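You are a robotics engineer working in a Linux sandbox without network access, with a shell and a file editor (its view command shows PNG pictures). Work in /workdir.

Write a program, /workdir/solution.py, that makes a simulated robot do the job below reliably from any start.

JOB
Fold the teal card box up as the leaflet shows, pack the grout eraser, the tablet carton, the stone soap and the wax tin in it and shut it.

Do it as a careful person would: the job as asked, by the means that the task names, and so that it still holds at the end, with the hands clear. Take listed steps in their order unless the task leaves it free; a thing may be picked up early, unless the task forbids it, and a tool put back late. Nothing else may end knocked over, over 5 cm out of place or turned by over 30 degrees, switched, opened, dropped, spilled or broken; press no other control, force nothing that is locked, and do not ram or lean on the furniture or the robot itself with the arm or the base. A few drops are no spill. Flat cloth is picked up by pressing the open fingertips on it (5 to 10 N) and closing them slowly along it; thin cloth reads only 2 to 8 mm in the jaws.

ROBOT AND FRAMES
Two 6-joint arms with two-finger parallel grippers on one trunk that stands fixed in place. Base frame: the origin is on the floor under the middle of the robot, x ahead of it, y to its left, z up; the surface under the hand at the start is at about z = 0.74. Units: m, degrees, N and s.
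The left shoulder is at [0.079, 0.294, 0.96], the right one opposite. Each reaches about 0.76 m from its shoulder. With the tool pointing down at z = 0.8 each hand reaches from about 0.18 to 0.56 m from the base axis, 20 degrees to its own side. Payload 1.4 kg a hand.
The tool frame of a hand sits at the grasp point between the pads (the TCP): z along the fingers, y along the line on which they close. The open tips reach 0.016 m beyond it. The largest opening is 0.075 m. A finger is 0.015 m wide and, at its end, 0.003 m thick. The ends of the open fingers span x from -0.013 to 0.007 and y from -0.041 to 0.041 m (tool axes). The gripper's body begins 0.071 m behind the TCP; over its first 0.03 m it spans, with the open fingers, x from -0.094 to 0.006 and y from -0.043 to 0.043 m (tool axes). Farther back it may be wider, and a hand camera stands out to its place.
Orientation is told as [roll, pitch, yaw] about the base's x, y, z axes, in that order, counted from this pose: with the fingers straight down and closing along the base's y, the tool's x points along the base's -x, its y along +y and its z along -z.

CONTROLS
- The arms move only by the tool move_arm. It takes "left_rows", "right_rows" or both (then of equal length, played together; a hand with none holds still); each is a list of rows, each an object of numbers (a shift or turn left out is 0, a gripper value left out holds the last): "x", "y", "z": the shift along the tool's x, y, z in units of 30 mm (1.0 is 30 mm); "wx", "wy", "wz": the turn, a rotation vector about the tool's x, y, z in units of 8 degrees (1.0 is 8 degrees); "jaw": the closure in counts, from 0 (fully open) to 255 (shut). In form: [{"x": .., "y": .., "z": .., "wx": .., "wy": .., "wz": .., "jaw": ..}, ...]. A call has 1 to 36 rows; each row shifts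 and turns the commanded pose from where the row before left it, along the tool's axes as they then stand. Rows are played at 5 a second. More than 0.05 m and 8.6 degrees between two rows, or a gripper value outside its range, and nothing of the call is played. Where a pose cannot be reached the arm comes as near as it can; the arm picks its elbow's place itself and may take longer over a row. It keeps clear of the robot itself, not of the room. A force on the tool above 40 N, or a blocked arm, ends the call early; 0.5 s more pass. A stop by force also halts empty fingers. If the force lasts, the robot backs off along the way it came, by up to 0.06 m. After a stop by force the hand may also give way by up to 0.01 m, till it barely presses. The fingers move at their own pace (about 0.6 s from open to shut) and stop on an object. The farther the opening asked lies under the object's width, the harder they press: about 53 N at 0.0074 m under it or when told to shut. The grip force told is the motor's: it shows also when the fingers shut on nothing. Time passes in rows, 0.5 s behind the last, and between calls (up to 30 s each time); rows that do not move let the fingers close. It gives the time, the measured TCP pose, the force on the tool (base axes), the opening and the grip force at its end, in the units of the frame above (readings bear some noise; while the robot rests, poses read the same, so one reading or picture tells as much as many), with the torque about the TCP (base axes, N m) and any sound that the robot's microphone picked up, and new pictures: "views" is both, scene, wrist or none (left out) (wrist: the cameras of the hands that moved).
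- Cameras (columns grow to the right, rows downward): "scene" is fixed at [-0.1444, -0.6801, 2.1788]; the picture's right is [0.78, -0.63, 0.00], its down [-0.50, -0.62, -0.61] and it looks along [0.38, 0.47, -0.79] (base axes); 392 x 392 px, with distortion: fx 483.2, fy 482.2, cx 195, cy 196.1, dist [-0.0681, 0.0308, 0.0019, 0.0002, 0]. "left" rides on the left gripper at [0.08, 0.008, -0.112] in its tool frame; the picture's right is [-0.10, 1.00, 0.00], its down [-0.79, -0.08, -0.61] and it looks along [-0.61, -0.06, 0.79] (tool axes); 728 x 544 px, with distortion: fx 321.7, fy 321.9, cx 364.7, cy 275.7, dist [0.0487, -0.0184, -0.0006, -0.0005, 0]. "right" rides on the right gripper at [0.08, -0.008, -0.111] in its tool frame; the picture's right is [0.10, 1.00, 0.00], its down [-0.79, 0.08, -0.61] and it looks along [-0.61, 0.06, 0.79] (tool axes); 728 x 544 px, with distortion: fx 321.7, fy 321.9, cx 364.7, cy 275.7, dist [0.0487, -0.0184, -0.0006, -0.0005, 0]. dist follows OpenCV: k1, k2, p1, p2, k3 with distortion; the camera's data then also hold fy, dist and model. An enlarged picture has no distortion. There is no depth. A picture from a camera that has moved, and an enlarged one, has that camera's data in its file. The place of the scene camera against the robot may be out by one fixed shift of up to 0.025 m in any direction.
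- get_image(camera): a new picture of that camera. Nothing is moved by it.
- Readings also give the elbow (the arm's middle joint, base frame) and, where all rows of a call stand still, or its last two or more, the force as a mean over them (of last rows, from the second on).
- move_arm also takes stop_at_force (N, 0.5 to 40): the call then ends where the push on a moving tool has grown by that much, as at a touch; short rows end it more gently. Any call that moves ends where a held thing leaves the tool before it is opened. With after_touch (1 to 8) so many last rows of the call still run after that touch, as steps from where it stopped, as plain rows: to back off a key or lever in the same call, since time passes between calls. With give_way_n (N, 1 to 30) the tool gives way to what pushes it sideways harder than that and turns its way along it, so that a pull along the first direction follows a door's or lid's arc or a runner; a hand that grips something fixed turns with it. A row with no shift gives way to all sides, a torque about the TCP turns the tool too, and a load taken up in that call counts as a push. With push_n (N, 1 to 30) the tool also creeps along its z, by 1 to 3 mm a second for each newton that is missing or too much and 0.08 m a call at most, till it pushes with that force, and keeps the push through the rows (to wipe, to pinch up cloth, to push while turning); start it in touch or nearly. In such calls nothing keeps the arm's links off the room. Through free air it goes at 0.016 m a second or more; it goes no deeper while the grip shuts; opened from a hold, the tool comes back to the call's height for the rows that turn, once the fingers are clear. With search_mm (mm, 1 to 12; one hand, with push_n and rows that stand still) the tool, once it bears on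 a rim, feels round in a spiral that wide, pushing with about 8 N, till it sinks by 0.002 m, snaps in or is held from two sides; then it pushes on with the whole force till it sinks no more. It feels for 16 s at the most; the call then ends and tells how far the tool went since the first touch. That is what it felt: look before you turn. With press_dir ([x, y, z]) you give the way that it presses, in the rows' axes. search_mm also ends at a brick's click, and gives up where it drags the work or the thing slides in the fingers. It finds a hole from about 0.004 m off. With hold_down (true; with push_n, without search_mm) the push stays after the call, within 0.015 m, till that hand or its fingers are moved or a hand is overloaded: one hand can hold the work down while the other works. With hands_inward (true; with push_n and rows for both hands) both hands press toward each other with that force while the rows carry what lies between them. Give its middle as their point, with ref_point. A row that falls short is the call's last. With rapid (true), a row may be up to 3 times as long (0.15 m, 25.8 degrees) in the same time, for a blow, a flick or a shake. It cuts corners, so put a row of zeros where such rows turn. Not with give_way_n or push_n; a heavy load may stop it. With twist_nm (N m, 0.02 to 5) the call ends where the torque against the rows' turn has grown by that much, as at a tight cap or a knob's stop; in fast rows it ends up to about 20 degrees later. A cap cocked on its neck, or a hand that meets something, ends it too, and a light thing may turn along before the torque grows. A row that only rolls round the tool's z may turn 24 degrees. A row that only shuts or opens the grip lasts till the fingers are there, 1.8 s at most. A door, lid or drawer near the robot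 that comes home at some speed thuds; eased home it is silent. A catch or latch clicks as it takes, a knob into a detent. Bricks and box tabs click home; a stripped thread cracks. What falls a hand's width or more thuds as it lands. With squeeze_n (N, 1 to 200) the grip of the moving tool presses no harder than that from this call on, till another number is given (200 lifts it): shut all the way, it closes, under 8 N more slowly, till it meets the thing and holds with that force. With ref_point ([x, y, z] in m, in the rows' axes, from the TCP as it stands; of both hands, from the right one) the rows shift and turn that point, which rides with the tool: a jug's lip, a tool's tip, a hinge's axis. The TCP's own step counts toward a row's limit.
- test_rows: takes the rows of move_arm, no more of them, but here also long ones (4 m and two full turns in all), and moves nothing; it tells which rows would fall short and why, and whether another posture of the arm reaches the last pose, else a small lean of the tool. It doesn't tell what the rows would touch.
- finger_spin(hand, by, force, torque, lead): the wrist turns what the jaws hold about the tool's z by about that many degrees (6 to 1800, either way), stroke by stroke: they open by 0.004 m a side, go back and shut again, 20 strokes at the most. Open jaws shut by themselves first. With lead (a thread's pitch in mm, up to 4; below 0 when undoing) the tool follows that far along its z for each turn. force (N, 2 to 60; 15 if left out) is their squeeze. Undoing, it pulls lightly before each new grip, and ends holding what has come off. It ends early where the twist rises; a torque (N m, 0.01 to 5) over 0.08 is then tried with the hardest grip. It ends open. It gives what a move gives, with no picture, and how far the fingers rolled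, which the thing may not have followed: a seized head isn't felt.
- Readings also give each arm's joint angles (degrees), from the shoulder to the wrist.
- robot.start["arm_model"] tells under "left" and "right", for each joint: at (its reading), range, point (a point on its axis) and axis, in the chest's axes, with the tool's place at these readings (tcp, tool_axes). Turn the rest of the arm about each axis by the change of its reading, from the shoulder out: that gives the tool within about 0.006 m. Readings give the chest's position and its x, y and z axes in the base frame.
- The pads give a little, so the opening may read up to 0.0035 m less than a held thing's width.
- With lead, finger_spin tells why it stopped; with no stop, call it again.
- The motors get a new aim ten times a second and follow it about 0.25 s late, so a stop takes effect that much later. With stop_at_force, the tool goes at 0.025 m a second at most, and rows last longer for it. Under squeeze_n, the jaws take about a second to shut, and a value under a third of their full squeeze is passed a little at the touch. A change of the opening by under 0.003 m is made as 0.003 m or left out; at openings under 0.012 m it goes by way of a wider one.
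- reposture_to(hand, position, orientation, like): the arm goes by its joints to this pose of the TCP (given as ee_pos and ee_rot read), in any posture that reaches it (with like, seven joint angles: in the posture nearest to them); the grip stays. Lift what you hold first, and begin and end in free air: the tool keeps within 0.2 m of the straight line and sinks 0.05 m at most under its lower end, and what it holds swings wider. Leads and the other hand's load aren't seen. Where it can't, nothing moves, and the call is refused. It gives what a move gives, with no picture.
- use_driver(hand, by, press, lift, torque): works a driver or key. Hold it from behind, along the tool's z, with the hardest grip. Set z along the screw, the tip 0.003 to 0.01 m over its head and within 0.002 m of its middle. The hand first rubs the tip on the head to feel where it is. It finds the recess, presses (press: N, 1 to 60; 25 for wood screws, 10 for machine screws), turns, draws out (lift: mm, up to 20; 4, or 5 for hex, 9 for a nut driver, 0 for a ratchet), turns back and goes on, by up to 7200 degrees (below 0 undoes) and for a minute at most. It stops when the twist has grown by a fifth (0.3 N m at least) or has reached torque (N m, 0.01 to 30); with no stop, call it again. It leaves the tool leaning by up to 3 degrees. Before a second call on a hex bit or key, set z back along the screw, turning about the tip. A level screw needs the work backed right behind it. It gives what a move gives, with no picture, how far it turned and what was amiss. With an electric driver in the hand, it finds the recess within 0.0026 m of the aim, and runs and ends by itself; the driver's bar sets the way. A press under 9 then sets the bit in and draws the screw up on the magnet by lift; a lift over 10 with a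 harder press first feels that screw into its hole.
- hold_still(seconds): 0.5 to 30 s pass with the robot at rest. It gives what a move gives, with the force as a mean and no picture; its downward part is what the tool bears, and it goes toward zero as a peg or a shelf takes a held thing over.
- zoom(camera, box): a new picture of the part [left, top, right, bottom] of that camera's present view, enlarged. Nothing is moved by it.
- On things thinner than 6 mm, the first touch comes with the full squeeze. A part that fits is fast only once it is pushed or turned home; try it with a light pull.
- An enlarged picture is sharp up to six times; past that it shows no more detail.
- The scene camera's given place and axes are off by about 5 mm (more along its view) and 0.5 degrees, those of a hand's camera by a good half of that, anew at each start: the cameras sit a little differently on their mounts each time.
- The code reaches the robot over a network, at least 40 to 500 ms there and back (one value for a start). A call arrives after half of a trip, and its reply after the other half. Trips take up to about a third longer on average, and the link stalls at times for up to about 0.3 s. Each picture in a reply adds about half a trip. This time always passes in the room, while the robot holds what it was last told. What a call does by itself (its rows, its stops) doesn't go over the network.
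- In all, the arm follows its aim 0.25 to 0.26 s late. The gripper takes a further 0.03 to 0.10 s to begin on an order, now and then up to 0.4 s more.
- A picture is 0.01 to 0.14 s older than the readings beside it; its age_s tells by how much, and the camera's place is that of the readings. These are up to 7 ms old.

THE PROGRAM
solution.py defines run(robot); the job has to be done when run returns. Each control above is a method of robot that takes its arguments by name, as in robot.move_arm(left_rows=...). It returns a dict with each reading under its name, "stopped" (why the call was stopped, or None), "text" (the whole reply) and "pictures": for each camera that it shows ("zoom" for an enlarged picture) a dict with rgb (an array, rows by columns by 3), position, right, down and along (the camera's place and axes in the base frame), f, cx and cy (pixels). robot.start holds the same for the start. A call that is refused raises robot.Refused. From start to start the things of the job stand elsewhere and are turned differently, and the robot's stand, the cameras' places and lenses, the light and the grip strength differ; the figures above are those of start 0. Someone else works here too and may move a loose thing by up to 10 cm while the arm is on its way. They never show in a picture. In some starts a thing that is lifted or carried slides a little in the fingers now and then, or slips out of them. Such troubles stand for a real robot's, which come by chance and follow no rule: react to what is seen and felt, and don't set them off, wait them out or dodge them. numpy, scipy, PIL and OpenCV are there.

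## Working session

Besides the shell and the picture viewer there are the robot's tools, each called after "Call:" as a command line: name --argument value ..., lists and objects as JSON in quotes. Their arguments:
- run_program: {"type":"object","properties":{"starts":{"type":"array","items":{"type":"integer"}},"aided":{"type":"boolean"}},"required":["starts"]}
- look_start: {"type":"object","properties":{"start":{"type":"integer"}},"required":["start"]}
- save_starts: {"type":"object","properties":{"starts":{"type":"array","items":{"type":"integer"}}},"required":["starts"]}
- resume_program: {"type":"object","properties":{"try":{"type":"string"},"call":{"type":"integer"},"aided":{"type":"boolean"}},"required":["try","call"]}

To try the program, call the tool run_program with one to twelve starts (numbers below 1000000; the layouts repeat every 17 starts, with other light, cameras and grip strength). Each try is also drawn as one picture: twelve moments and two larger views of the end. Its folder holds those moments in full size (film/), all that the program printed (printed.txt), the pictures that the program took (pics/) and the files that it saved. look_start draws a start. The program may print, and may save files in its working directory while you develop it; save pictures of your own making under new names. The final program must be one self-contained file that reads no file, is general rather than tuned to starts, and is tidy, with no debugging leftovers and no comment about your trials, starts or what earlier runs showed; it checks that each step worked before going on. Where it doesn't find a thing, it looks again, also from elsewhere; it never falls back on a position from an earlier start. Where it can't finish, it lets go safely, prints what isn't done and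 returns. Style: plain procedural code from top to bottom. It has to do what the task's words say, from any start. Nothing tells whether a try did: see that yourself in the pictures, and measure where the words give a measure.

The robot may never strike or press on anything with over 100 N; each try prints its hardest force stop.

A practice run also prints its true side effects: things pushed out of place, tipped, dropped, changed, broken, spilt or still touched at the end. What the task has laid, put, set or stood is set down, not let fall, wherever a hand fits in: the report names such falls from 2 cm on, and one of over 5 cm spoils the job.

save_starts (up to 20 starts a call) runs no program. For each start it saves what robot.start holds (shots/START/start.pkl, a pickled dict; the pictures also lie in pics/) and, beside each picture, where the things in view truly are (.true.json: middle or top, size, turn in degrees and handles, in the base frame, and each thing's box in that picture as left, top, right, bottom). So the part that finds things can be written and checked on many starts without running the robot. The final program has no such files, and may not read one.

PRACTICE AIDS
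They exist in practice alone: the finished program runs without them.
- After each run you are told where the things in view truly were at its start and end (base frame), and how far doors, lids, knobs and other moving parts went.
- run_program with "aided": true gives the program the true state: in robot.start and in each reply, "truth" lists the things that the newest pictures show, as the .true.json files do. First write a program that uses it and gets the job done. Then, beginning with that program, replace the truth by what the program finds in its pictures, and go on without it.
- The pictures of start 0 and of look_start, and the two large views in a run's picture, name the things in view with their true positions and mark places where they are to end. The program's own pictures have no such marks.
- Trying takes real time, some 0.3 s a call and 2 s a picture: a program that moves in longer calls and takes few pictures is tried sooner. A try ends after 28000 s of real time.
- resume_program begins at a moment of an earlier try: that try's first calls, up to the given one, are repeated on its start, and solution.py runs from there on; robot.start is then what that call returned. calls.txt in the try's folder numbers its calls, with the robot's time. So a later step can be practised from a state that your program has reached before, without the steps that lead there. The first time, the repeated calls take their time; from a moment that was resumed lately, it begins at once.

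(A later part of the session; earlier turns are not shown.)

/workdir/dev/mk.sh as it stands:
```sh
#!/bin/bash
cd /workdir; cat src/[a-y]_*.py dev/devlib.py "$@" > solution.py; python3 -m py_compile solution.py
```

```bash
cd /workdir; cat dev/sim.py | head -330; cat dev/rep.sh; cat dev/n6.py
```

```text
"""My own rough model of the robot and the box, for designing moves: python3 dev/sim.py START [x y yaw] [hinge=angle ...]"""
import sys,os,pickle,runpy,json,glob,time,numpy as np,mujoco,cv2
from scipy.spatial.transform import Rotation as Rot
OUT=os.environ.get('OUT','/tmp/sim'); os.makedirs(OUT,exist_ok=True); os.chdir(OUT); open('log.txt','w')
G=runpy.run_path(os.environ.get('SOL','/workdir/solution.py'))['run'].__globals__; g=type('g',(),G); W=G['world']
P=G['PANELS']; HANDS=G['HANDS']; chain=G['chain']; sag=G['sag']; pose=G['pose']; turn=G['turn']
LONG={'side-':'left side','side+':'right side','front ear-':'left front ear','front ear+':'right front ear','back ear-':'left back ear','back ear+':'right back ear','front':'front wall','top':'wall top','inner':'inner wall','back':'back wall','lid':'lid','flap':'lid flap','wing-':'left lid wing','wing+':'right lid wing'}
E_=float(os.environ.get('EAR',127)); LEN={'side':127,'front ear':E_,'back ear':E_,'front':float(os.environ.get('FRONT',100)),'top':float(os.environ.get("TOP",200)),'inner':float(os.environ.get("TOP",200)),'back':140,'lid':100,'flap':65,'wing':127}
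f=lambda v,s=1e-3:' '.join(f'{x*s:.6g}' for x in np.ravel(v))
quat=lambda R:f(Rot.from_matrix(R).as_quat()[[3,0,1,2]],1)
def build(st,things,box,err):
    assets=[]; act=[]; eq=[]
    def mesh(n,V,rgba,extra=''):
        assets.append(f'<mesh name="{n}" vertex="{f(V)}"/>'); return f'<geom name="{n}" type="mesh" mesh="{n}" rgba="{rgba}" {extra}/>'
    def bx(n,lo,hi,rgba,extra=''): lo,hi=np.array(lo,float),np.array(hi,float); return f'<geom name="{n}" type="box" pos="{f((lo+hi)/2)}" size="{f((hi-lo)/2)}" rgba="{rgba}" {extra}/>'
    arms={}; s=''
    for k,h in enumerate(HANDS):
        a=arms[h]=G['make_arm'](st,h); a.seat=np.eye(4); G['set_errors'](a,G['USUAL_ERRORS']+err[k]); prev=np.zeros(3); c=f'contype="{2<<k}" conaffinity="{1|(4>>k)}"'; dark='.25 .25 .28 1' if k==0 else '.35 .25 .25 1'
        for i in range(6):
            kp=G['STIFFNESS'][i]/1000
            s+=f'<body pos="{f(a.points[i]-prev)}" gravcomp="1"><inertial pos="0 0 0" mass="{[.2,.3,1.2,.8,.3,.3][i]}" diaginertia="1e-3 1e-3 1e-3"/><joint name="{h}{i}" axis="{f(a.axes[i],1)}" damping="{[5,5,5,1.2,1.2,1][i]}" armature="{[.03,.03,.03,.005,.005,.005][i]}" frictionloss="{kp*G["FRICTION_LAG"][i]*1.1}" solreffriction="0.004 1" solimpfriction=".99 .99 .001"/>'
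            if 0<i<5: s+=f'<geom name="{h[0]}.link{i}" type="capsule" fromto="0 0 0 {f(a.points[i+1]-a.points[i])}" size=".03" rgba=".8 .8 .8 1" {c}/>'
            act.append(f'<position joint="{h}{i}" kp="{kp}"/>'); prev=a.points[i]
        s+=f'<body name="{h}" pos="{f(a.home[:3,3]-prev)}" quat="{quat(a.home[:3,:3])}" gravcomp="1"><inertial pos="-.04 0 -.1" mass=".5" diaginertia="1e-3 1e-3 1e-3"/>'
        s+=bx(h[0]+'.body',(-96,-43,-100),(6,43,-68),dark,c)+bx(h[0]+'.cam',(62,-24,-135),(105,24,-98),dark,c)+bx(h[0]+'.arm',(0,-15,-125),(70,15,-108),dark,c)+f'<geom name="{h[0]}.motor" type="cylinder" fromto="-.0445 0 -.1 -.0445 0 -.15" size=".03" rgba="{dark}" {c}/>'
        for sg in (1,-1):
            n=h[0]+'.f'+'+-'[sg<0]; sec=lambda z,x0,x1,t:[(x,sg*y,z) for x in (x0,x1) for y in (0,t)]
            s+=f'<body gravcomp="1"><inertial pos="0 0 0" mass=".08" diaginertia="1e-4 1e-4 1e-4"/><joint name="{n}" type="slide" axis="0 {sg} 0" damping="30" armature=".5" frictionloss="1" range="0 .0375"/>'
            s+=mesh(n,sec(16,-7,4,2.2)+sec(-9,-29.5,4,7),dark,c+f' friction="{os.environ.get("PAD",.9)}" priority="1" solref="{os.environ.get("SR",.004)} 1" solimp="{os.environ.get("SI",".98 .998 .0005")}"')+mesh(n+'2',sec(-9,-29.5,4,7)+sec(-54,-70,6,26)+sec(-68,-80,6,26),dark,c+' friction=".6" priority="1"')+'</body>'
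        act.append(f'<position joint="{h[0]}.f+" kp="28800" forcerange="-106 106"/>'); eq.append(f'<joint joint1="{h[0]}.f+" joint2="{h[0]}.f-" solref=".004 1" solimp=".999 .999 .001"/>')
        s+='</body>'*7
    def panel(n,org):
        p=P[n]; o=np.zeros(3) if p.point is None else p.point; V=p.outline.copy(); col='.1 .6 .6 1' if n.rstrip('+-') in('floor','front','side','back','lid') else '.15 .75 .55 1'
        if n=='inner': V=V[[4,5,6,7]]
        if n=='floor': V=V*(0.985,0.98)
        area=cv2.contourArea(V.astype('float32')); m=area*0.55e-6*5
        t=f'<body name="{n}" pos="{f(o-org)}" gravcomp="0.8">' if p.parent else f'<body name="floor" pos="{f(box[:3,3])}" quat="{quat(box[:3,:3])}" gravcomp="0.8"><freejoint name="floor"/>'
        if p.parent: t+=f'<joint name="{n}" axis="{f(p.axis,1)}" stiffness="{LEN[n.rstrip("+-")]*0.047*57.3e-3*float(os.environ.get('K',1))}" damping=".004" armature="5e-5" range="-30 175"/>'
        t+=mesh(n,[np.r_[v,z]-o for v in V for z in (0,2.8)],col,f'mass="{m}"')
        return t+''.join(panel(c,o) for c in P if P[c].parent==n)+'</body>'
    s+=panel('floor',np.zeros(3))
    for t in things:
        if 'yaw' not in t or 'centre' not in t: continue
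        n=t['name']; R=turn([0,0,t['yaw']]); z=np.array(t['size'])*1000; c=np.array(t['centre'])*1000
        if 'tray' in n:
            s+=f'<body name="{n}" pos="{f((c[0],c[1],740))}" quat="{quat(R)}"><freejoint/>'+bx('tray',(-85,-110,0),(85,110,4),'.5 .5 .5 1')+''.join(bx(f'tray{i}',lo+(0,),hi+(12,),'.5 .5 .5 1') for i,(lo,hi) in enumerate([((-85,-110),(-82,110)),((82,-110),(85,110)),((-85,-110),(85,-107)),((-85,107),(85,110))]))+'</body>'
        elif 'teal' not in n:
            s+=f'<body name="{n}" pos="{f((c[0],c[1],744.05+z[2]/2))}" quat="{quat(R)}"><freejoint/><geom name="{n}" mass=".04" rgba=".7 .4 .2 1" '+(f'type="cylinder" size="{f(z[1:]/2)}"' if 'tin' in n else f'type="box" size="{f(z/2)}"')+'/></body>'
    x=f'''<mujoco><option timestep=".002" integrator="implicitfast" cone="elliptic" impratio="10" iterations="30" tolerance="1e-6"><flag sleep="disable"/></option><default><geom friction="{os.environ.get('MU',.5)}" solref=".004 1" solimp=".98 .998 .0005"/></default><asset>{''.join(assets)}</asset><worldbody>
    <geom name="table" type="plane" pos="0 0 .74" size="2 2 .1" rgba=".8 .75 .65 1"/>{s}</worldbody><equality>{''.join(eq)}</equality><actuator>{''.join(act)}</actuator></mujoco>'''
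    return mujoco.MjModel.from_xml_string(x),arms
class Robot:
    class Refused(Exception): pass
    def __init__(s,n,box=None,folds={},seed=None):
        st=s.st=pickle.load(open(f'/workdir/shots/{n}/start.pkl','rb')); s.things={t['name']:t for p in glob.glob(f'/workdir/shots/{n}/pics/*.true.json') for t in json.load(open(p))['things']}
        b=s.things['teal card box']; box=box or (b['centre'][0]*1000,b['centre'][1]*1000,b['yaw'])
        err=np.zeros((2,17)) if seed is None else np.random.default_rng(seed).normal(size=(2,17))*np.r_[.1,.06,.08,.3,.3,.5,np.zeros(11)]
        s.m,s.arms=build(st,s.things.values(),pose(turn([0,0,box[2]]),(*box[:2],740)),err); m=s.m; d=s.d=mujoco.MjData(m); s.S=S=type(W)()
        s.hq=np.array([m.joint(n).qposadr[0] for n in LONG]); s.k0=m.jnt_stiffness.copy(); S.rest=np.array([folds.get(n,0.) for n in LONG],float); d.qpos[s.hq]=np.radians(S.rest); S.latched=False
        s.jq={h:m.joint(h+'0').qposadr[0]+np.arange(6) for h in HANDS}; s.ja={h:7*k+np.arange(6) for k,h in enumerate(HANDS)}; S.cmd={}; S.q={}; S.jaw={h:75. for h in HANDS}; S.sq={h:53 for h in HANDS}
        for h in HANDS:
            a=s.arms[h]; q=S.q[h]=np.radians(st[h+'_joint angles'])[[0,1,3,4,5,6]]; d.qpos[s.jq[h]]=d.ctrl[s.ja[h]]=q+sag(a,q)-a.zero; S.cmd[h]=chain(a.told,q)[0]
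            d.joint(h[0]+'.f+').qpos=d.joint(h[0]+'.f-').qpos=d.ctrl[s.ja[h][0]+6]=.0375
        s.snd=[]; s.seen={}; s.film=[]; s.run(.3); s.start=s.reply(None)|{k:st[k] for k in('arm_model','chest axes','chest position','pictures')}
    def save(s,n): pickle.dump((s.d.qpos.copy(),s.d.qvel.copy(),s.d.ctrl.copy(),s.d.time,vars(s.S)),open(f'/tmp/sim/state_{n}.pkl','wb'))
    def load(s,n): s.d.qpos[:],s.d.qvel[:],s.d.ctrl[:],s.d.time,v=pickle.load(open(f'/tmp/sim/state_{n}.pkl','rb')); vars(s.S).update(v); s.run(.04)
    def q(s,h): a=s.arms[h]; q=s.d.qpos[s.jq[h]]+a.zero; return q-sag(a,q)
    def wrench(s,h):
        T,p,ax=chain(s.arms[h],s.d.qpos[s.jq[h]]+s.arms[h].zero); J=np.hstack([np.cross(ax,T[:3,3]-p),ax]); tau=-G['STIFFNESS']*(s.d.ctrl[s.ja[h]]-s.d.qpos[s.jq[h]])+np.array([5,5,5,1.2,1.2,1])*1000*s.d.qvel[s.jq[h]]
        return np.r_[np.linalg.lstsq(J[:,:3],tau,rcond=1e-3)[0],0,0,0]
    def run(s,T,goal={}):
        m,d,S=s.m,s.d,s.S; n=max(1,round(T/.02)); c0=d.ctrl.copy()
        for i in range(n):
            for h in HANDS:
                if h in goal: d.ctrl[s.ja[h]]=c0[s.ja[h]]+(goal[h]-c0[s.ja[h]])*(i+1)/n
                j=s.ja[h][0]+6; d.ctrl[j]+=np.clip((S.jaw[h] if S.jaw[h]>.1 else -8)/2000-d.ctrl[j],-.00125,.00125); m.actuator_forcerange[j,0]=-2*S.sq[h]
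            th=np.degrees(d.qpos[s.hq]); e=np.maximum(25,.5*abs(th)); S.rest=np.clip(S.rest,th-e,th+e); S.rest+=np.where(th-S.rest>15,np.maximum(.6*th-S.rest,0),0)*.02/9
            m.qpos_spring[s.hq]=np.radians(S.rest); i_=list(LONG).index('inner'); m.jnt_stiffness[:]=s.k0
            tip=G['apply'](G['panel_poses'](dict(zip(LONG,th)))['inner'],(0,-164.6,1.4))
            if not S.latched and tip[1]<-58.5 and tip[2]<2.5 and th[i_]>45: S.latched=True; s.snd.append('heard: click')
            if S.latched:
                for k in('front','top','inner'): m.jnt_stiffness[m.joint(k).id]=8; m.qpos_spring[m.joint(k).qposadr[0]]=np.pi/2
            mujoco.mj_step(m,d,10)
            for k,v in s.contacts().items(): s.seen[k]=max(v,s.seen.get(k,0))
    def contacts(s):
        o={}; d=s.d; F=d.efc_force; ad=d.contact.efc_address
        for (a,b),e in zip(d.contact.geom,ad):
            if e>=0 and F[e]>0.1: k=(a,b); o[k]=o.get(k,0)+F[e]
        return o
    def touch(s,ever=False):
        o=s.seen if ever else s.contacts(); N=lambda i:s.m.geom(i).name.replace('front ear','fe').replace('back ear','be').rstrip('2'); D={}
        for (a,b),v in o.items():
            if v>.6 and not(N(a) in('top','inner') and '.' not in N(b) and N(b)[:2] in('fe','si')) and N(b)!='tray' and not('table' in N(a) and '.' not in N(b)): k=N(a)+'/'+N(b); D[k]=max(v,D.get(k,0))
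        r=' '.join(f'{k}:{v:.0f}' for k,v in D.items()); s.seen={}; r+=''.join(f' {k}{v:.0f}' for k,v in s.flag.items())+(f' hh{s.hh:.0f}' if s.hh<60 else ''); s.hh=999; s.flag={}; return r
    def reply(s,stop):
        r={'stopped':stop,'text':'\n'.join([stop or '']+s.snd),'t':round(s.d.time,1),'pictures':{}}; s.snd=[]; T=[]
        for h in HANDS:
            q=s.q(h); X=chain(s.arms[h].told,q)[0]; w=s.wrench(h)
            r|={h+'_ee_pos':X[:3,3]/1000,h+'_ee_rot':Rot.from_matrix(X[:3,:3]@np.diag([-1,1,-1])).as_euler('xyz',degrees=True),h+'_joint angles':np.insert(np.degrees(q),2,0),h+'_opening':2*s.d.joint(h[0]+'.f+').qpos[0],h+'_gripper_force':abs(s.d.actuator_force[s.ja[h][0]+6])/2,h+'_force':w[:3],h+'_moment':w[3:]}
        for n,t in s.things.items():
            if n=='teal card box' or 'teal' not in n and 'yaw' in t and 'centre' in t:
                b=s.d.body('floor' if 'teal' in n else n); R=b.xmat.reshape(3,3); T.append(t|{'centre':b.xpos+(0,0,.001*('teal' in n)),'yaw':np.degrees(np.arctan2(R[1,0],R[0,0])),'tilt':round(np.degrees(np.arccos(min(1,R[2,2]))))})
        r['truth']=T+[{'name':'teal card box '+LONG[n],'now':np.degrees(s.d.qpos[j])} for n,j in zip(LONG,s.hq)]; return r
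    def move_arm(s,left_rows=(),right_rows=(),squeeze_n=None,**kw):
        S=s.S; rows={'left':left_rows,'right':right_rows}; stop=None; s.run(.2)
        for i in range(max(map(len,rows.values()))):
            goal={}
            for h,R in rows.items():
                if not R: continue
                r=R[i]; a=s.arms[h]; S.cmd[h]=S.cmd[h]@pose(turn([8*r.get(k,0) for k in('wx','wy','wz')]),[30*r.get(k,0) for k in 'xyz'])
                q,e=G['solve_joints'](a.told,S.cmd[h],S.q[h]); S.q[h]=q; goal[h]=q+sag(a,s.q(h))-a.zero
                if e>3: stop='out of reach'
                if 'jaw' in r: S.jaw[h]=75*(1-r['jaw']/255)
                if squeeze_n: S.sq[h]=min(53,squeeze_n)
            s.run(.2,goal); s.watch()
            if any(np.linalg.norm(s.wrench(h)[:3])>40 for h in goal): stop='force'
            if stop:
                for h in HANDS: q=S.q[h]=s.q(h); S.cmd[h]=chain(s.arms[h].told,q)[0]; s.d.ctrl[s.ja[h]]=s.d.qpos[s.jq[h]]
                break
        s.run(.5); return s.reply(stop)
    def watch(s):
        m,d=s.m,s.d; GG=[[i for i in range(m.ngeom) if m.geom(i).name.startswith(h[0]+'.')] for h in HANDS]
        if np.linalg.norm(d.body('left').xpos-d.body('right').xpos)<.4:
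            s.hh=min(s.hh,1000*min(mujoco.mj_geomDistance(m,d,a,b,.1,None) or 1 for a in GG[0] for b in GG[1]))
        for h in HANDS:
            b=d.body(h); T=pose(b.xmat.reshape(3,3),b.xpos*1000); mo,ca=G['apply'](T,[(-44.5,0,-125),(100,0,-112)])
            if mo[0]<230 and abs(mo[1])<460: s.flag[h[0]+'MOTOR']=min(s.flag.get(h[0]+'MOTOR',999),mo[0])
            if np.hypot(ca[0]-60,abs(ca[1])-300)<85 or ca[0]<160 and ca[2]<875: s.flag[h[0]+'CAM']=ca[0]
    hh=999; flag={}
    def quiet(s):
        if s.flag or s.hh<40: G['log']('   NEAR',s.flag,round(s.hh))
        s.touch(True)
    def hold_still(s,seconds): s.run(seconds); return s.reply(None)
    def get_image(s,camera): return s.reply(None)
    def view(s,eye=(1,-.8,.7),at=(0,0,30),span=380,size=(400,300)):
        b=s.d.body('floor'); R=turn([0,0,np.degrees(np.arctan2(b.xmat[3],b.xmat[0]))]); z=-R@G['unit'](eye); x=G['unit'](np.cross(z,[0,0,1])); y=np.cross(z,x); o=b.xpos+R@at/1000-z*1.2; w,h=size
        u,v=np.meshgrid(np.arange(w)-w/2,np.arange(h)-h/2); V=z+(u[...,None]*x+v[...,None]*y)*span/1200/w; N=w*h; gid=np.zeros(N,'i4'); dist=np.zeros(N); nr=np.zeros(3*N)
        mujoco.mj_multiRay(s.m,s.d,o,V.ravel(),None,1,-1,gid,dist,nr,N,5.); sh=.55+.45*abs(nr.reshape(-1,3)@G['unit'](-z*.5+x*.4+(0,0,.8)))
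        im=(s.m.geom_rgba[gid,:3]*sh[:,None]*255).reshape(h,w,3); e=gid.reshape(h,w); im[1:,1:][(e[1:,1:]!=e[:-1,1:])|(e[1:,1:]!=e[1:,:-1])]*=.6; return im.astype('uint8')
    def snap(s,tag='',**k):
        im=s.view(**k); cv2.putText(im,tag,(4,14),0,.5,(0,0,0),1); s.film.append(im)
    def reel(s):
        F=s.film; c=min(4,len(F)); F=F+[F[0]*0]*(-len(F)%c); cv2.imwrite('/workdir/dev/o.png',np.vstack([np.hstack(F[i:i+c]) for i in range(0,len(F),c)])[...,::-1])
if __name__=='__main__':
    A=sys.argv[2:]; kv=dict((a.split('=')[0].replace('fe','front ear').replace('be','back ear'),float(a.split('=')[1])) for a in A if '=' in a); box=[float(a) for a in A if '=' not in a]; seed=kv.pop('seed',None)
    r=Robot(int(sys.argv[1]),box,kv,seed and int(seed)); G['SIM']=r; t0=time.time()
    try: G['run'](r)
    finally:
        if r.film: r.reel()
        print(open('log.txt').read(),f'sim {r.d.time:.0f} s real {time.time()-t0:.0f} s')
#!/bin/bash
# rep.sh experiment [sim args]
cd /workdir; dev/mk.sh $1; shift; timeout 550 python3 dev/sim.py ${@:-1 335 340 -82} 2>&1 | sed -E 's/ (stone soap|wax tin|grout eraser|tablet carton)\/floor:[0-9]+//g; s/ w-[23] g[23][0-9]//; s/ front\/fe.:[0-9]+//g; s/ z-?0 t0//' | cut -c1-${W:-220}
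def run(robot):
    restore(robot); dev(PICS=0,QUIET=0,SPLIT=1,HIDE=ALL,VIEW=dict(eye=(-1,-.3,.25),at=(0,100,45),span=400))
    choose(raise_back,[(15,),(25,),(35,)])
```

```bash
cd /workdir; for s in 45 46 50 35 47; do echo "== $s"; grep -nE "lock_front|insist|lift_off|click|Trouble|TEXT|SURVEY|hold_down" runs/047_start$s/log.txt | awk '/hold_down l/{f=1} f' | head -22 | sed -E 's/be.:-1[0-9]\?? ?//g' | cut -c1-210; done
```

```text
== 45
50:142 hold_down l [0 24 3] e[-2 3 -1] r[1 0 0] F[0 -1 13] w0 g45 | box 1,-1,0 z0 t0 front:40 | 
51:144 lock_front r [10 -34 32] e[0 -1 -11] r[-1 0 0] F[-2 0 6] w46 g2 | box 1,-1,0 z0 t0 inner:35 top:98 | 
52:145 insist r [10 -36 22] e[-1 0 -15] r[-1 0 0] F[-2 -2 5] w35 g2 | box 1,-1,0 z0 t0 inner:48 top:98 | 
53:   TEXT stopped in row 2 (right hand): the held thing left the tool; the commanded pose is now the measured one
54:146 insist r [10 -43 15] e[-1 -3 -11] r[-1 1 0] F[0 0 1] w25 g2 | box 1,-4,0 z0 t0 inner:75 top:83 | 
55:PRINT Trouble with locking the front wall: stopped in row 2 (right hand): the held thing left the tool; the commanded pose is now the measured one.
63:   TEXT stopped in row 4 (right hand): the held thing left the tool; the commanded pose is now the measured one
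65:   TEXT the right upper arm leant on something, up to 16 N / heard: click, click
66:   TEXT the right upper arm leant on something, up to 16 N
67:   TEXT the right upper arm leant on something, up to 18 N
68:   TEXT the right upper arm leant on something, up to 11 N
== 46
72:201 hold_down l [0 24 3] e[-4 2 -1] r[0 0 0] F[0 -1 14] w0 g42 | box -1,-1,1 z0 t0 front:39 | 
73:203 lock_front r [10 -34 32] e[-2 -1 -10] r[0 0 0] F[-1 0 6] w46 g1 | box -1,-1,1 z0 t0 inner:34 top:98 | 
74:204 insist r [10 -36 22] e[-2 1 -16] r[-1 0 0] F[-2 -1 5] w34 g2 | box -1,-1,1 z0 t0 inner:49 top:97 | 
75:   TEXT stopped in row 2 (right hand): the held thing left the tool; the commanded pose is now the measured one
76:205 insist r [10 -43 15] e[-3 -1 -11] r[0 1 0] F[2 2 0] w26 g3 | box -1,-3,-0 z1 t0 inner:75 top:82 | 
77:PRINT Trouble with locking the front wall: stopped in row 2 (right hand): the held thing left the tool; the commanded pose is now the measured one.
== 50
149:349 hold_down l [0 24 3] e[-3 4 -4] r[2 1 0] F[1 0 13] w0 g40 | box -0,-0,-0 z0 t0 front:36 | 
150:351 lock_front r [10 -34 32] e[0 -1 -9] r[0 0 1] F[0 -1 7] w46 g2 | box -0,-0,-0 z0 t0 inner:34 top:99 | 
151:352 insist r [10 -36 22] e[1 -1 -13] r[0 0 0] F[-1 -2 5] w34 g1 | box -0,-0,-0 z0 t0 inner:49 top:98 | 
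152:   TEXT stopped in row 2 (right hand): the held thing left the tool; the commanded pose is now the measured one
153:353 insist r [10 -43 15] e[1 -3 -9] r[-1 0 0] F[0 0 0] w25 g2 | box -1,-3,-0 z1 t0 inner:74 top:84 | 
154:PRINT Trouble with locking the front wall: stopped in row 2 (right hand): the held thing left the tool; the commanded pose is now the measured one.
155:   TEXT stopped in row 1 (right hand): the held thing left the tool; the commanded pose is now the measured one
163:   TEXT stopped in row 3 (right hand): the held thing left the tool; the commanded pose is now the measured one
165:   TEXT the right upper arm leant on something, up to 11 N
== 35
50:144 hold_down l [0 24 3] e[-3 2 -1] r[1 0 0] F[1 -3 11] w0 g42 | box 0,1,-0 z0 t0 front:40 | 
51:146 lock_front r [10 -34 32] e[0 -1 -9] r[0 0 0] F[-1 -2 5] w46 g2 | box 0,1,-0 z0 t0 inner:34 top:98 | 
52:147 insist r [10 -36 22] e[-1 0 -14] r[-1 0 0] F[-3 -2 5] w34 g2 | box 0,1,-0 z0 t0 inner:48 top:98 | 
53:148 insist r [10 -43 15] e[0 0 -12] r[0 0 0] F[-1 -5 6] w26 g8 | box 0,1,-0 z0 t0 inner:61 top:97 | 
54:149 lock_front r [10 -63 14] e[1 0 -8] r[0 0 0] F[4 4 -2] w9 g41 | box 0,1,-0 z0 t0 inner:110 top:70 | 
55:150 lock_front r [10 -63 10] e[0 -1 -9] r[0 0 0] F[-3 -3 17] w9 g41 | box 0,1,-0 z0 t0 inner:110 top:70 | 
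56:151 lock_front r [10 -62 64] e[4 -4 1] r[0 0 0] F[-1 -2 -1] w40 g0 | box 0,1,-0 z0 t0 inner:104 top:75 | 
57:   TEXT heard: click, click
58:152 lock_front r [10 -62 48] e[3 -4 -2] r[-1 0 0] F[1 0 16] w0 g38 | box 0,1,-0 z0 t0 inner:98 top:81 | 
59:154 lift_off r [10 -62 90] e[3 -4 -6] r[-1 0 0] F[0 1 -2] w0 g38 | box 0,1,-0 z0 t0 inner:98 top:81 | 
60:156 lift_off l [0 24 90] e[1 -1 2] r[0 -1 0] F[0 0 -1] w0 g43 | box 0,1,-0 z0 t0 inner:98 top:81 | 
61:  SURVEY [354. 134.] 0 box 0,1,-0 z0 t0 inner:98 top:81 | err -0.7,0.1,-0.1 top+64 fe+-13 fe--16 sh 0.52 t 375.7 n 160
63:163 hold_down r [0 -54 42] e[-3 2 1] r[0 0 0] F[-2 1 12] w0 g37 | box -1,0,-0 z1 t0 inner:98 top:81 | 
68:173 lift_off r [0 -54 90] e[0 3 2] r[1 0 0] F[0 0 -2] w0 g38 | box -2,-2,1 z1 t0 inner:97 top:82 | 
69:  SURVEY [353. 132.] 1 box -2,-2,1 z1 t0 inner:97 top:82 | err 0.2,1.6,0.1  sh 0.49 t 459.9 n 178
78:  SURVEY [354. 129.] 0 box 1,-1,-1 z0 t0 back:14 inner:97 lid:36? top:82 | err -0.6,0.3,-0.4  sh 0.61 t 492.8 n 195
87:  SURVEY [354. 126.] -1 box -1,-3,-1 z0 t0 back:15 inner:97 lid:39? top:82 | err -0.1,0.5,-0.9  sh 0.64 t 526.1 n 212
96:  SURVEY [355. 127.] -1 box 1,2,-1 z0 t0 back:15 inner:97 lid:41? top:82 | err -1.3,0.3,-0.4  sh 0.57 t 559.4 n 229
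105:  SURVEY [356. 128.] -1 box -0,1,-0 z0 t0 back:15 inner:97 lid:43? top:82 | err -0.9,0.7,-0.0 flap+7 sh 0.58 t 592.6 n 246
== 47
81:235 hold_down l [0 24 3] e[-1 2 -2] r[1 0 0] F[2 -1 12] w0 g46 | box -1,-1,0 z0 t0 front:39 | 
82:237 lock_front r [10 -34 32] e[0 -2 -7] r[0 0 0] F[-2 -1 6] w46 g2 | box -1,-1,0 z0 t0 inner:34 be+:-24 top:98 | 
83:238 insist r [10 -36 22] e[-1 2 -15] r[0 0 0] F[-2 -1 5] w34 g1 | box -1,-1,0 z0 t0 inner:48 be+:-23 top:98 | 
84:239 insist r [10 -43 15] e[-1 2 -13] r[1 0 0] F[0 -1 5] w25 g6 | box -1,-1,0 z0 t0 inner:61 be+:-22 | 
85:240 lock_front r [10 -63 14] e[0 2 -10] r[0 0 0] F[5 5 -2] w8 g59 | box -1,0,0 z0 t0 inner:109 top:72 | 
86:241 lock_front r [10 -63 10] e[-1 1 -9] r[0 0 0] F[0 -1 15] w9 g14 | box -1,0,0 z0 t0 inner:107 top:73 | 
87:242 lock_front r [9 -60 64] e[2 -3 0] r[0 0 0] F[3 4 -1] w40 g0 | box -1,0,0 z0 t0 inner:103 top:76 | 
88:   TEXT heard: click, click
89:243 lock_front r [9 -60 48] e[1 -2 -1] r[-1 0 0] F[-2 -4 16] w0 g41 | box -1,0,0 z0 t0 inner:98 top:81 | 
90:245 lift_off r [9 -60 90] e[1 -1 -5] r[0 0 0] F[-2 -3 1] w0 g41 | box -1,0,0 z0 t0 inner:98 top:81 | 
91:247 lift_off l [0 24 90] e[6 -1 4] r[0 0 0] F[-1 -1 0] w0 g45 | box -1,-1,0 z1 t0 inner:98 top:81 | 
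92:  SURVEY [366. 126.] -1 box -1,-1,0 z1 t0 inner:98 top:81 | err -0.8,-0.6,0.5 top+60 sh 0.59 t 665.8 n 251
94:254 hold_down r [0 -54 42] e[-1 0 3] r[0 0 0] F[0 0 14] w0 g41 | box -1,-1,1 z0 t0 inner:98 top:81 | 
99:264 lift_off r [0 -54 90] e[-1 1 3] r[1 0 0] F[1 1 -3] w0 g41 | box -2,-1,1 z1 t0 top:82 | 
100:  SURVEY [365. 126.] -1 box -2,-1,1 z1 t0 top:82 | err 0.7,0.9,0.7  sh 0.53 t 757.5 n 269
109:  SURVEY [365. 125.] -2 box 1,-0,-0 z0 t0 back:36 lid:6? top:82 | err -1.0,-1.9,-0.1  sh 0.56 t 797.5 n 286
114:  SURVEY [311. 295.] -90 box 2,-2,1 z0 t0 back:36 lid:5 top:82 | err 0.3,-0.6,0.6  sh 0.55 t 819.7 n 294
117:  SURVEY [304. 293.] -90 box 2,-8,1 z0 t0 back:32 wing-:92 lid:5 top:82 | err 1.2,-0.9,0.5  sh 0.57 t 873.9 n 302
120:  SURVEY [297. 292.] -90 box 2,-8,1 z0 t0 back:31 wing-:92 lid:5 wing+:93 top:82 | err 1.6,-0.7,-0.4  sh 0.62 t 925.2 n 310
124:  SURVEY [366. 130.] -1 box 2,2,1 z0 t0 back:31 wing-:92? lid:5? wing+:93 top:82 | err -0.6,-2.8,0.0  sh 0.56 t 944.8 n 318
127:  SURVEY [369. 125.] 0 box 2,-8,1 z0 t0 back:32 wing-:92 lid:4 flap:61 wing+:93 top:82 | err -1.6,-0.6,0.7  sh 0.59 t 972.2 n 326
138:  SURVEY [369. 125.] 0 box -2,-1,1 z0 t0 back:32 wing-:92 lid:4 flap:61? wing+:93? top:82 | err 0.0,-0.1,0.8  sh 0.50 t 1017.5 n 351
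```

```bash
cd /workdir; sed -n '55,72p' runs/047_start45/log.txt | cut -c1-200; echo; sed -n '77,90p' runs/047_start46/log.txt | cut -c1-200; echo; sed -n '154,168p' runs/047_start50/log.txt | cut -c1-200; for s in 37 40 42 34 39 44 41; do echo "== $s"; grep -E "lock_front|insist|click|Trouble|left the tool" runs/047_start$s/log.txt | head -9 | sed -E 's/be.:-[12][0-9]\?? ?//g; s/ r\[[^]]*\]//; s/\| box [^ ]* z. t.//' | cut -c1-130; done
```

```text
PRINT Trouble with locking the front wall: stopped in row 2 (right hand): the held thing left the tool; the commanded pose is now the measured one.
147 back_off l [-3 24 5] e[0 1 -1] r[0 0 0] F[0 0 0] w0 g45 | box 1,-4,0 z1 t0 inner:75 be-:-13 be+:-14 top:83 | 
148 back_off l [-3 24 17] e[1 2 -1] r[1 0 0] F[1 0 0] w0 g44 | box 1,-4,0 z1 t0 inner:75 be-:-13 be+:-14 top:83 | 
149 back_off l [-3 45 44] e[1 1 -1] r[1 -1 -1] F[1 0 -1] w0 g45 | box 1,-4,0 z0 t0 inner:75 be-:-13 be+:-14 top:83 | 
150 back_off l [-3 45 104] e[0 1 -2] r[1 -1 -1] F[0 0 -1] w0 g45 | box 1,-4,0 z0 t0 inner:75 be-:-13 be+:-13 top:83 | 
151 back_off r [9 -58 4] e[0 0 0] r[0 0 0] F[1 0 1] w25 g3 | box 1,-4,0 z0 t0 inner:75 be-:-13 be+:-13 top:83 | 
152 back_off r [9 -58 16] e[-1 -4 -6] r[-1 0 0] F[-2 -1 -2] w25 g3 | box -1,-7,0 z5 t1 inner:75 be-:-13 be+:-13 top:84 | 
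153 back_off r [9 -60 51] e[0 -3 -6] r[-1 0 0] F[0 -1 -1] w25 g3 | box 0,-8,0 z38 t3 inner:75 be-:-13 be+:-13 top:84 | 
   TEXT stopped in row 4 (right hand): the held thing left the tool; the commanded pose is now the measured one
154 back_off r [9 -60 111] e[0 -3 -5] r[-1 0 0] F[0 0 -1] w25 g2 | box 0,-11,0 z82 t18 inner:76 be-:-13 be+:-13 top:83 | 
   TEXT the right upper arm leant on something, up to 16 N / heard: click, click
   TEXT the right upper arm leant on something, up to 16 N
   TEXT the right upper arm leant on something, up to 18 N
   TEXT the right upper arm leant on something, up to 11 N
VISIONFAIL the box isn't to be made out
VISIONFAIL the box isn't to be made out
FAILED close_front the box isn't to be made out

PRINT Trouble with locking the front wall: stopped in row 2 (right hand): the held thing left the tool; the commanded pose is now the measured one.
206 back_off l [-5 22 7] e[1 1 -2] r[1 0 0] F[0 0 1] w0 g42 | box -1,-3,1 z1 t0 inner:76 be-:-13 be+:-14 top:83 | 
207 back_off l [-5 22 19] e[1 3 -3] r[1 0 0] F[1 -1 -2] w0 g43 | box -1,-3,1 z1 t0 inner:76 be-:-13 be+:-14 top:83 | 
208 back_off l [-5 44 46] e[1 3 -2] r[2 -1 0] F[0 -2 -2] w0 g42 | box -1,-3,1 z1 t0 inner:76 be-:-13 be+:-14 top:83 | 
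209 back_off l [-5 44 106] e[3 2 -3] r[2 -1 0] F[0 0 -1] w0 g43 | box -1,-3,1 z1 t0 inner:76 be-:-13 be+:-14 top:83 | 
210 back_off r [7 -57 3] e[1 0 0] r[0 0 0] F[-1 -2 1] w25 g2 | box -1,-3,1 z1 t0 inner:76 be-:-13 be+:-14 top:83 | 
211 back_off r [7 -57 15] e[-1 -3 -7] r[-1 0 0] F[-2 -1 -1] w25 g3 | box -2,-5,-0 z5 t1 inner:75 be-:-13 be+:-14 top:83 | 
212 back_off r [8 -59 50] e[-1 -2 -8] r[-1 0 0] F[4 3 0] w25 g3 | box -2,-5,1 z38 t3 inner:75 be-:-13 be+:-14 top:83 | 
212 back_off r [8 -59 110] e[-1 -2 -68] r[-1 0 0] F[4 3 0] w25 g3 | box -2,-5,1 z38 t3 inner:75 be-:-13 be+:-14 top:83 | 
VISIONFAIL the box isn't to be made out
VISIONFAIL the box isn't to be made out
FAILED close_front the box isn't to be made out

PRINT Trouble with locking the front wall: stopped in row 2 (right hand): the held thing left the tool; the commanded pose is now the measured one.
   TEXT stopped in row 1 (right hand): the held thing left the tool; the commanded pose is now the measured one
354 back_off l [-4 24 5] e[1 1 -1] r[0 0 0] F[-1 0 1] w0 g40 | box -1,-3,-0 z1 t0 inner:74 be-:-12 be+:-10 top:84 | 
355 back_off l [-4 24 17] e[-1 1 -1] r[0 0 0] F[3 1 -1] w0 g40 | box -1,-3,-0 z1 t0 inner:74 be-:-12 be+:-10 top:84 | 
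356 back_off l [-3 45 45] e[1 -1 -1] r[0 0 0] F[0 0 -2] w0 g40 | box -1,-3,-0 z1 t0 inner:74 be-:-12 be+:-10 top:84 | 
357 back_off l [-3 45 105] e[1 0 -1] r[0 0 0] F[0 -1 -1] w0 g40 | box -1,-3,-0 z1 t0 inner:74 be-:-12 be+:-10 top:84 | 
358 back_off r [12 -58 5] e[0 0 0] r[0 0 0] F[-1 -1 -2] w25 g2 | box -1,-3,-0 z1 t0 inner:74 be-:-12 be+:-10 top:84 | 
359 back_off r [12 -58 17] e[-1 -3 -4] r[-1 0 0] F[-2 -3 -1] w25 g3 | box -2,-5,-0 z6 t1 inner:74 be-:-12 be+:-10 top:85 | 
360 back_off r [12 -59 52] e[0 -3 -3] r[-1 0 0] F[0 -3 0] w25 g4 | box -1,-6,-0 z40 t3 inner:74 be-:-12 be+:-10 top:85 | 
   TEXT stopped in row 3 (right hand): the held thing left the tool; the commanded pose is now the measured one
361 back_off r [12 -59 112] e[1 -1 -19] r[0 0 0] F[-1 -1 -2] w25 g2 | box -0,-7,-0 z71 t15 inner:75 be-:-12 be+:-10 top:84 | 
   TEXT the right upper arm leant on something, up to 11 N
VISIONFAIL the box isn't to be made out
VISIONFAIL the box isn't to be made out
FAILED close_front the box isn't to be made out
== 37
171 lock_front r [10 -34 32] e[0 -1 -8] F[-3 -2 7] w46 g2  inner:34 top:98 | 
172 insist r [10 -36 22] e[-2 0 -14] F[-4 -1 5] w35 g2  inner:48 top:98 | 
173 insist r [10 -43 15] e[-2 1 -11] F[-3 -4 6] w26 g6  inner:60 top:97 | 
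174 lock_front r [10 -63 14] e[-1 0 -8] F[7 3 -1] w8 g48  inner:106 top:74 | 
175 lock_front r [10 -63 10] e[-1 -1 -8] F[4 3 18] w9 g14  inner:105 top:75 | 
176 lock_front r [9 -62 64] e[1 -5 -3] F[-1 -1 0] w40 g0  inner:102 top:77 | 
   TEXT heard: click, click
177 lock_front r [9 -62 48] e[-8 -22 -42] F[-4 -4 3] w0 g38  inner:99 top:80 | 
PRINT Trouble with locking the front wall: the right hand can't reach.
== 40
PRINT Trouble with raising a side: stopped in row 8 (left hand): the force on the tool passed its limit at 40 N (the readings are 
170 lock_front r [10 -34 32] e[1 0 -8] F[-1 -1 6] w46 g2  inner:29 top:99 | 
171 insist r [10 -36 22] e[0 1 -15] F[-2 -2 3] w34 g2  inner:48 top:98 | 
172 insist r [10 -43 15] e[0 1 -14] F[-3 -5 5] w26 g7  inner:60 top:98 | 
173 lock_front r [10 -63 14] e[1 1 -10] F[8 7 -2] w8 g58  inner:109 top:72 | 
174 lock_front r [10 -63 10] e[0 0 -11] F[0 0 15] w9 g13  inner:108 top:72 | 
175 lock_front r [10 -61 64] e[4 -4 -1] F[1 0 -1] w40 g0  inner:103 top:76 | 
   TEXT heard: click, click
176 lock_front r [10 -61 48] e[3 -4 -4] F[2 2 16] w0 g40  inner:98 top:80 | 
== 42
177 lock_front r [10 -34 32] e[1 -1 -7] F[-1 -1 6] w46 g2  inner:29 top:99 | 
178 insist r [10 -36 22] e[-1 1 -16] F[-4 -3 5] w35 g3  inner:47 top:98 | 
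179 insist r [10 -43 15] e[-1 0 -14] F[-2 -4 4] w25 g15  inner:64 | 
180 lock_front r [10 -63 14] e[0 0 -10] F[4 3 -2] w8 g60  inner:110 top:70 | 
181 lock_front r [10 -63 10] e[1 -2 -10] F[0 1 17] w9 g14  inner:108 top:72 | 
182 lock_front r [11 -64 64] e[3 -1 -1] F[1 0 -1] w41 g0  inner:103 top:76 | 
183 lock_front r [11 -64 48] e[1 -6 -5] F[0 -1 16] w0 g41  inner:103 top:76 | 
195 lock_front r [10 -34 32] e[-6 -12 -18] F[-2 -3 5] w46 g0  inner:98 top:80 | 
   TEXT heard: click, click
== 34
166 lock_front r [10 -34 32] e[0 -2 -10] F[0 -1 5] w46 g2  inner:33 top:99 | 
167 insist r [10 -36 22] e[0 -1 -16] F[-2 -1 4] w34 g2  inner:48 top:98 | 
168 insist r [10 -43 15] e[-1 0 -14] F[-2 -5 5] w26 g7  inner:61 top:97 | 
169 lock_front r [10 -63 14] e[-1 -1 -11] F[1 0 -1] w8 g44  inner:106 top:74 | 
170 lock_front r [10 -63 10] e[0 -2 -11] F[0 0 16] w9 g14  inner:105 top:75 | 
171 lock_front r [10 -64 64] e[2 -5 -4] F[-2 -3 0] w40 g0  inner:102 top:77 | 
   TEXT heard: click, click
172 lock_front r [10 -64 48] e[2 -4 -3] F[-3 -3 14] w0 g36  inner:98 top:81 | 
== 39
210 lock_front r [10 -34 32] e[0 -6 12] F[-1 -6 14] w46 g1  inner:17 fe-:99 fe+:100 top:80 | 
211 insist r [10 -36 22] e[-2 0 -14] F[-2 -1 7] w34 g1  inner:49 top:98 | 
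212 insist r [10 -43 15] e[-2 2 -12] F[-2 -4 6] w27 g10  inner:62 | 
213 lock_front r [10 -63 14] e[-1 0 -9] F[3 3 -1] w8 g45  inner:108 top:72 | 
214 lock_front r [10 -63 10] e[-2 0 -8] F[2 1 17] w9 g13  inner:106 top:74 | 
215 lock_front r [8 -62 64] e[-1 -6 -1] F[-3 -4 -1] w40 g0  inner:103 top:76 | 
   TEXT heard: click, click
216 lock_front r [8 -62 48] e[0 -4 -1] F[-2 -3 16] w0 g41  inner:98 top:81 | 
== 44
140 lock_front r [10 -34 32] e[0 -1 -7] F[-2 -1 6] w46 g2  inner:33 top:98 | 
141 insist r [10 -36 22] e[-1 1 -14] F[-2 -1 5] w34 g1  inner:48 top:98 | 
142 insist r [10 -43 15] e[-1 3 -12] F[-4 -5 6] w27 g9  inner:59 top:97 | 
143 lock_front r [10 -63 14] e[1 2 -8] F[4 4 -1] w8 g50  inner:109 top:71 | 
144 lock_front r [10 -63 10] e[-1 2 -9] F[-2 -3 16] w9 g13  inner:108 top:72 | 
145 lock_front r [9 -60 64] e[1 -3 -1] F[-2 -2 0] w40 g0  inner:105 top:74 | 
   TEXT heard: click, click
146 lock_front r [9 -60 48] e[2 -2 -1] F[0 1 16] w0 g38  inner:98 top:81 | 
== 41
PRINT Trouble with folding the front ears: out of reach.
PRINT Trouble with folding the front ears: out of reach.
PRINT Trouble with folding the front ears: out of reach.
264 lock_front r [10 -34 32] e[4 -3 -7] F[-3 -2 6] w47 g1  inner:29 top:98 | 
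265 insist r [10 -36 22] e[4 0 -13] F[-2 -2 6] w34 g1  inner:47 top:98 | 
266 insist r [10 -43 15] e[5 1 -8] F[0 -1 5] w25 g21  inner:59 top:97 | 
267 lock_front r [10 -63 14] e[6 1 -10] F[5 6 -2] w8 g60  inner:112 top:69 | 
   TEXT heard: click, click
268 lock_front r [10 -63 10] e[4 -1 -10] F[2 3 17] w9 g14  inner:100 top:80 | 
```

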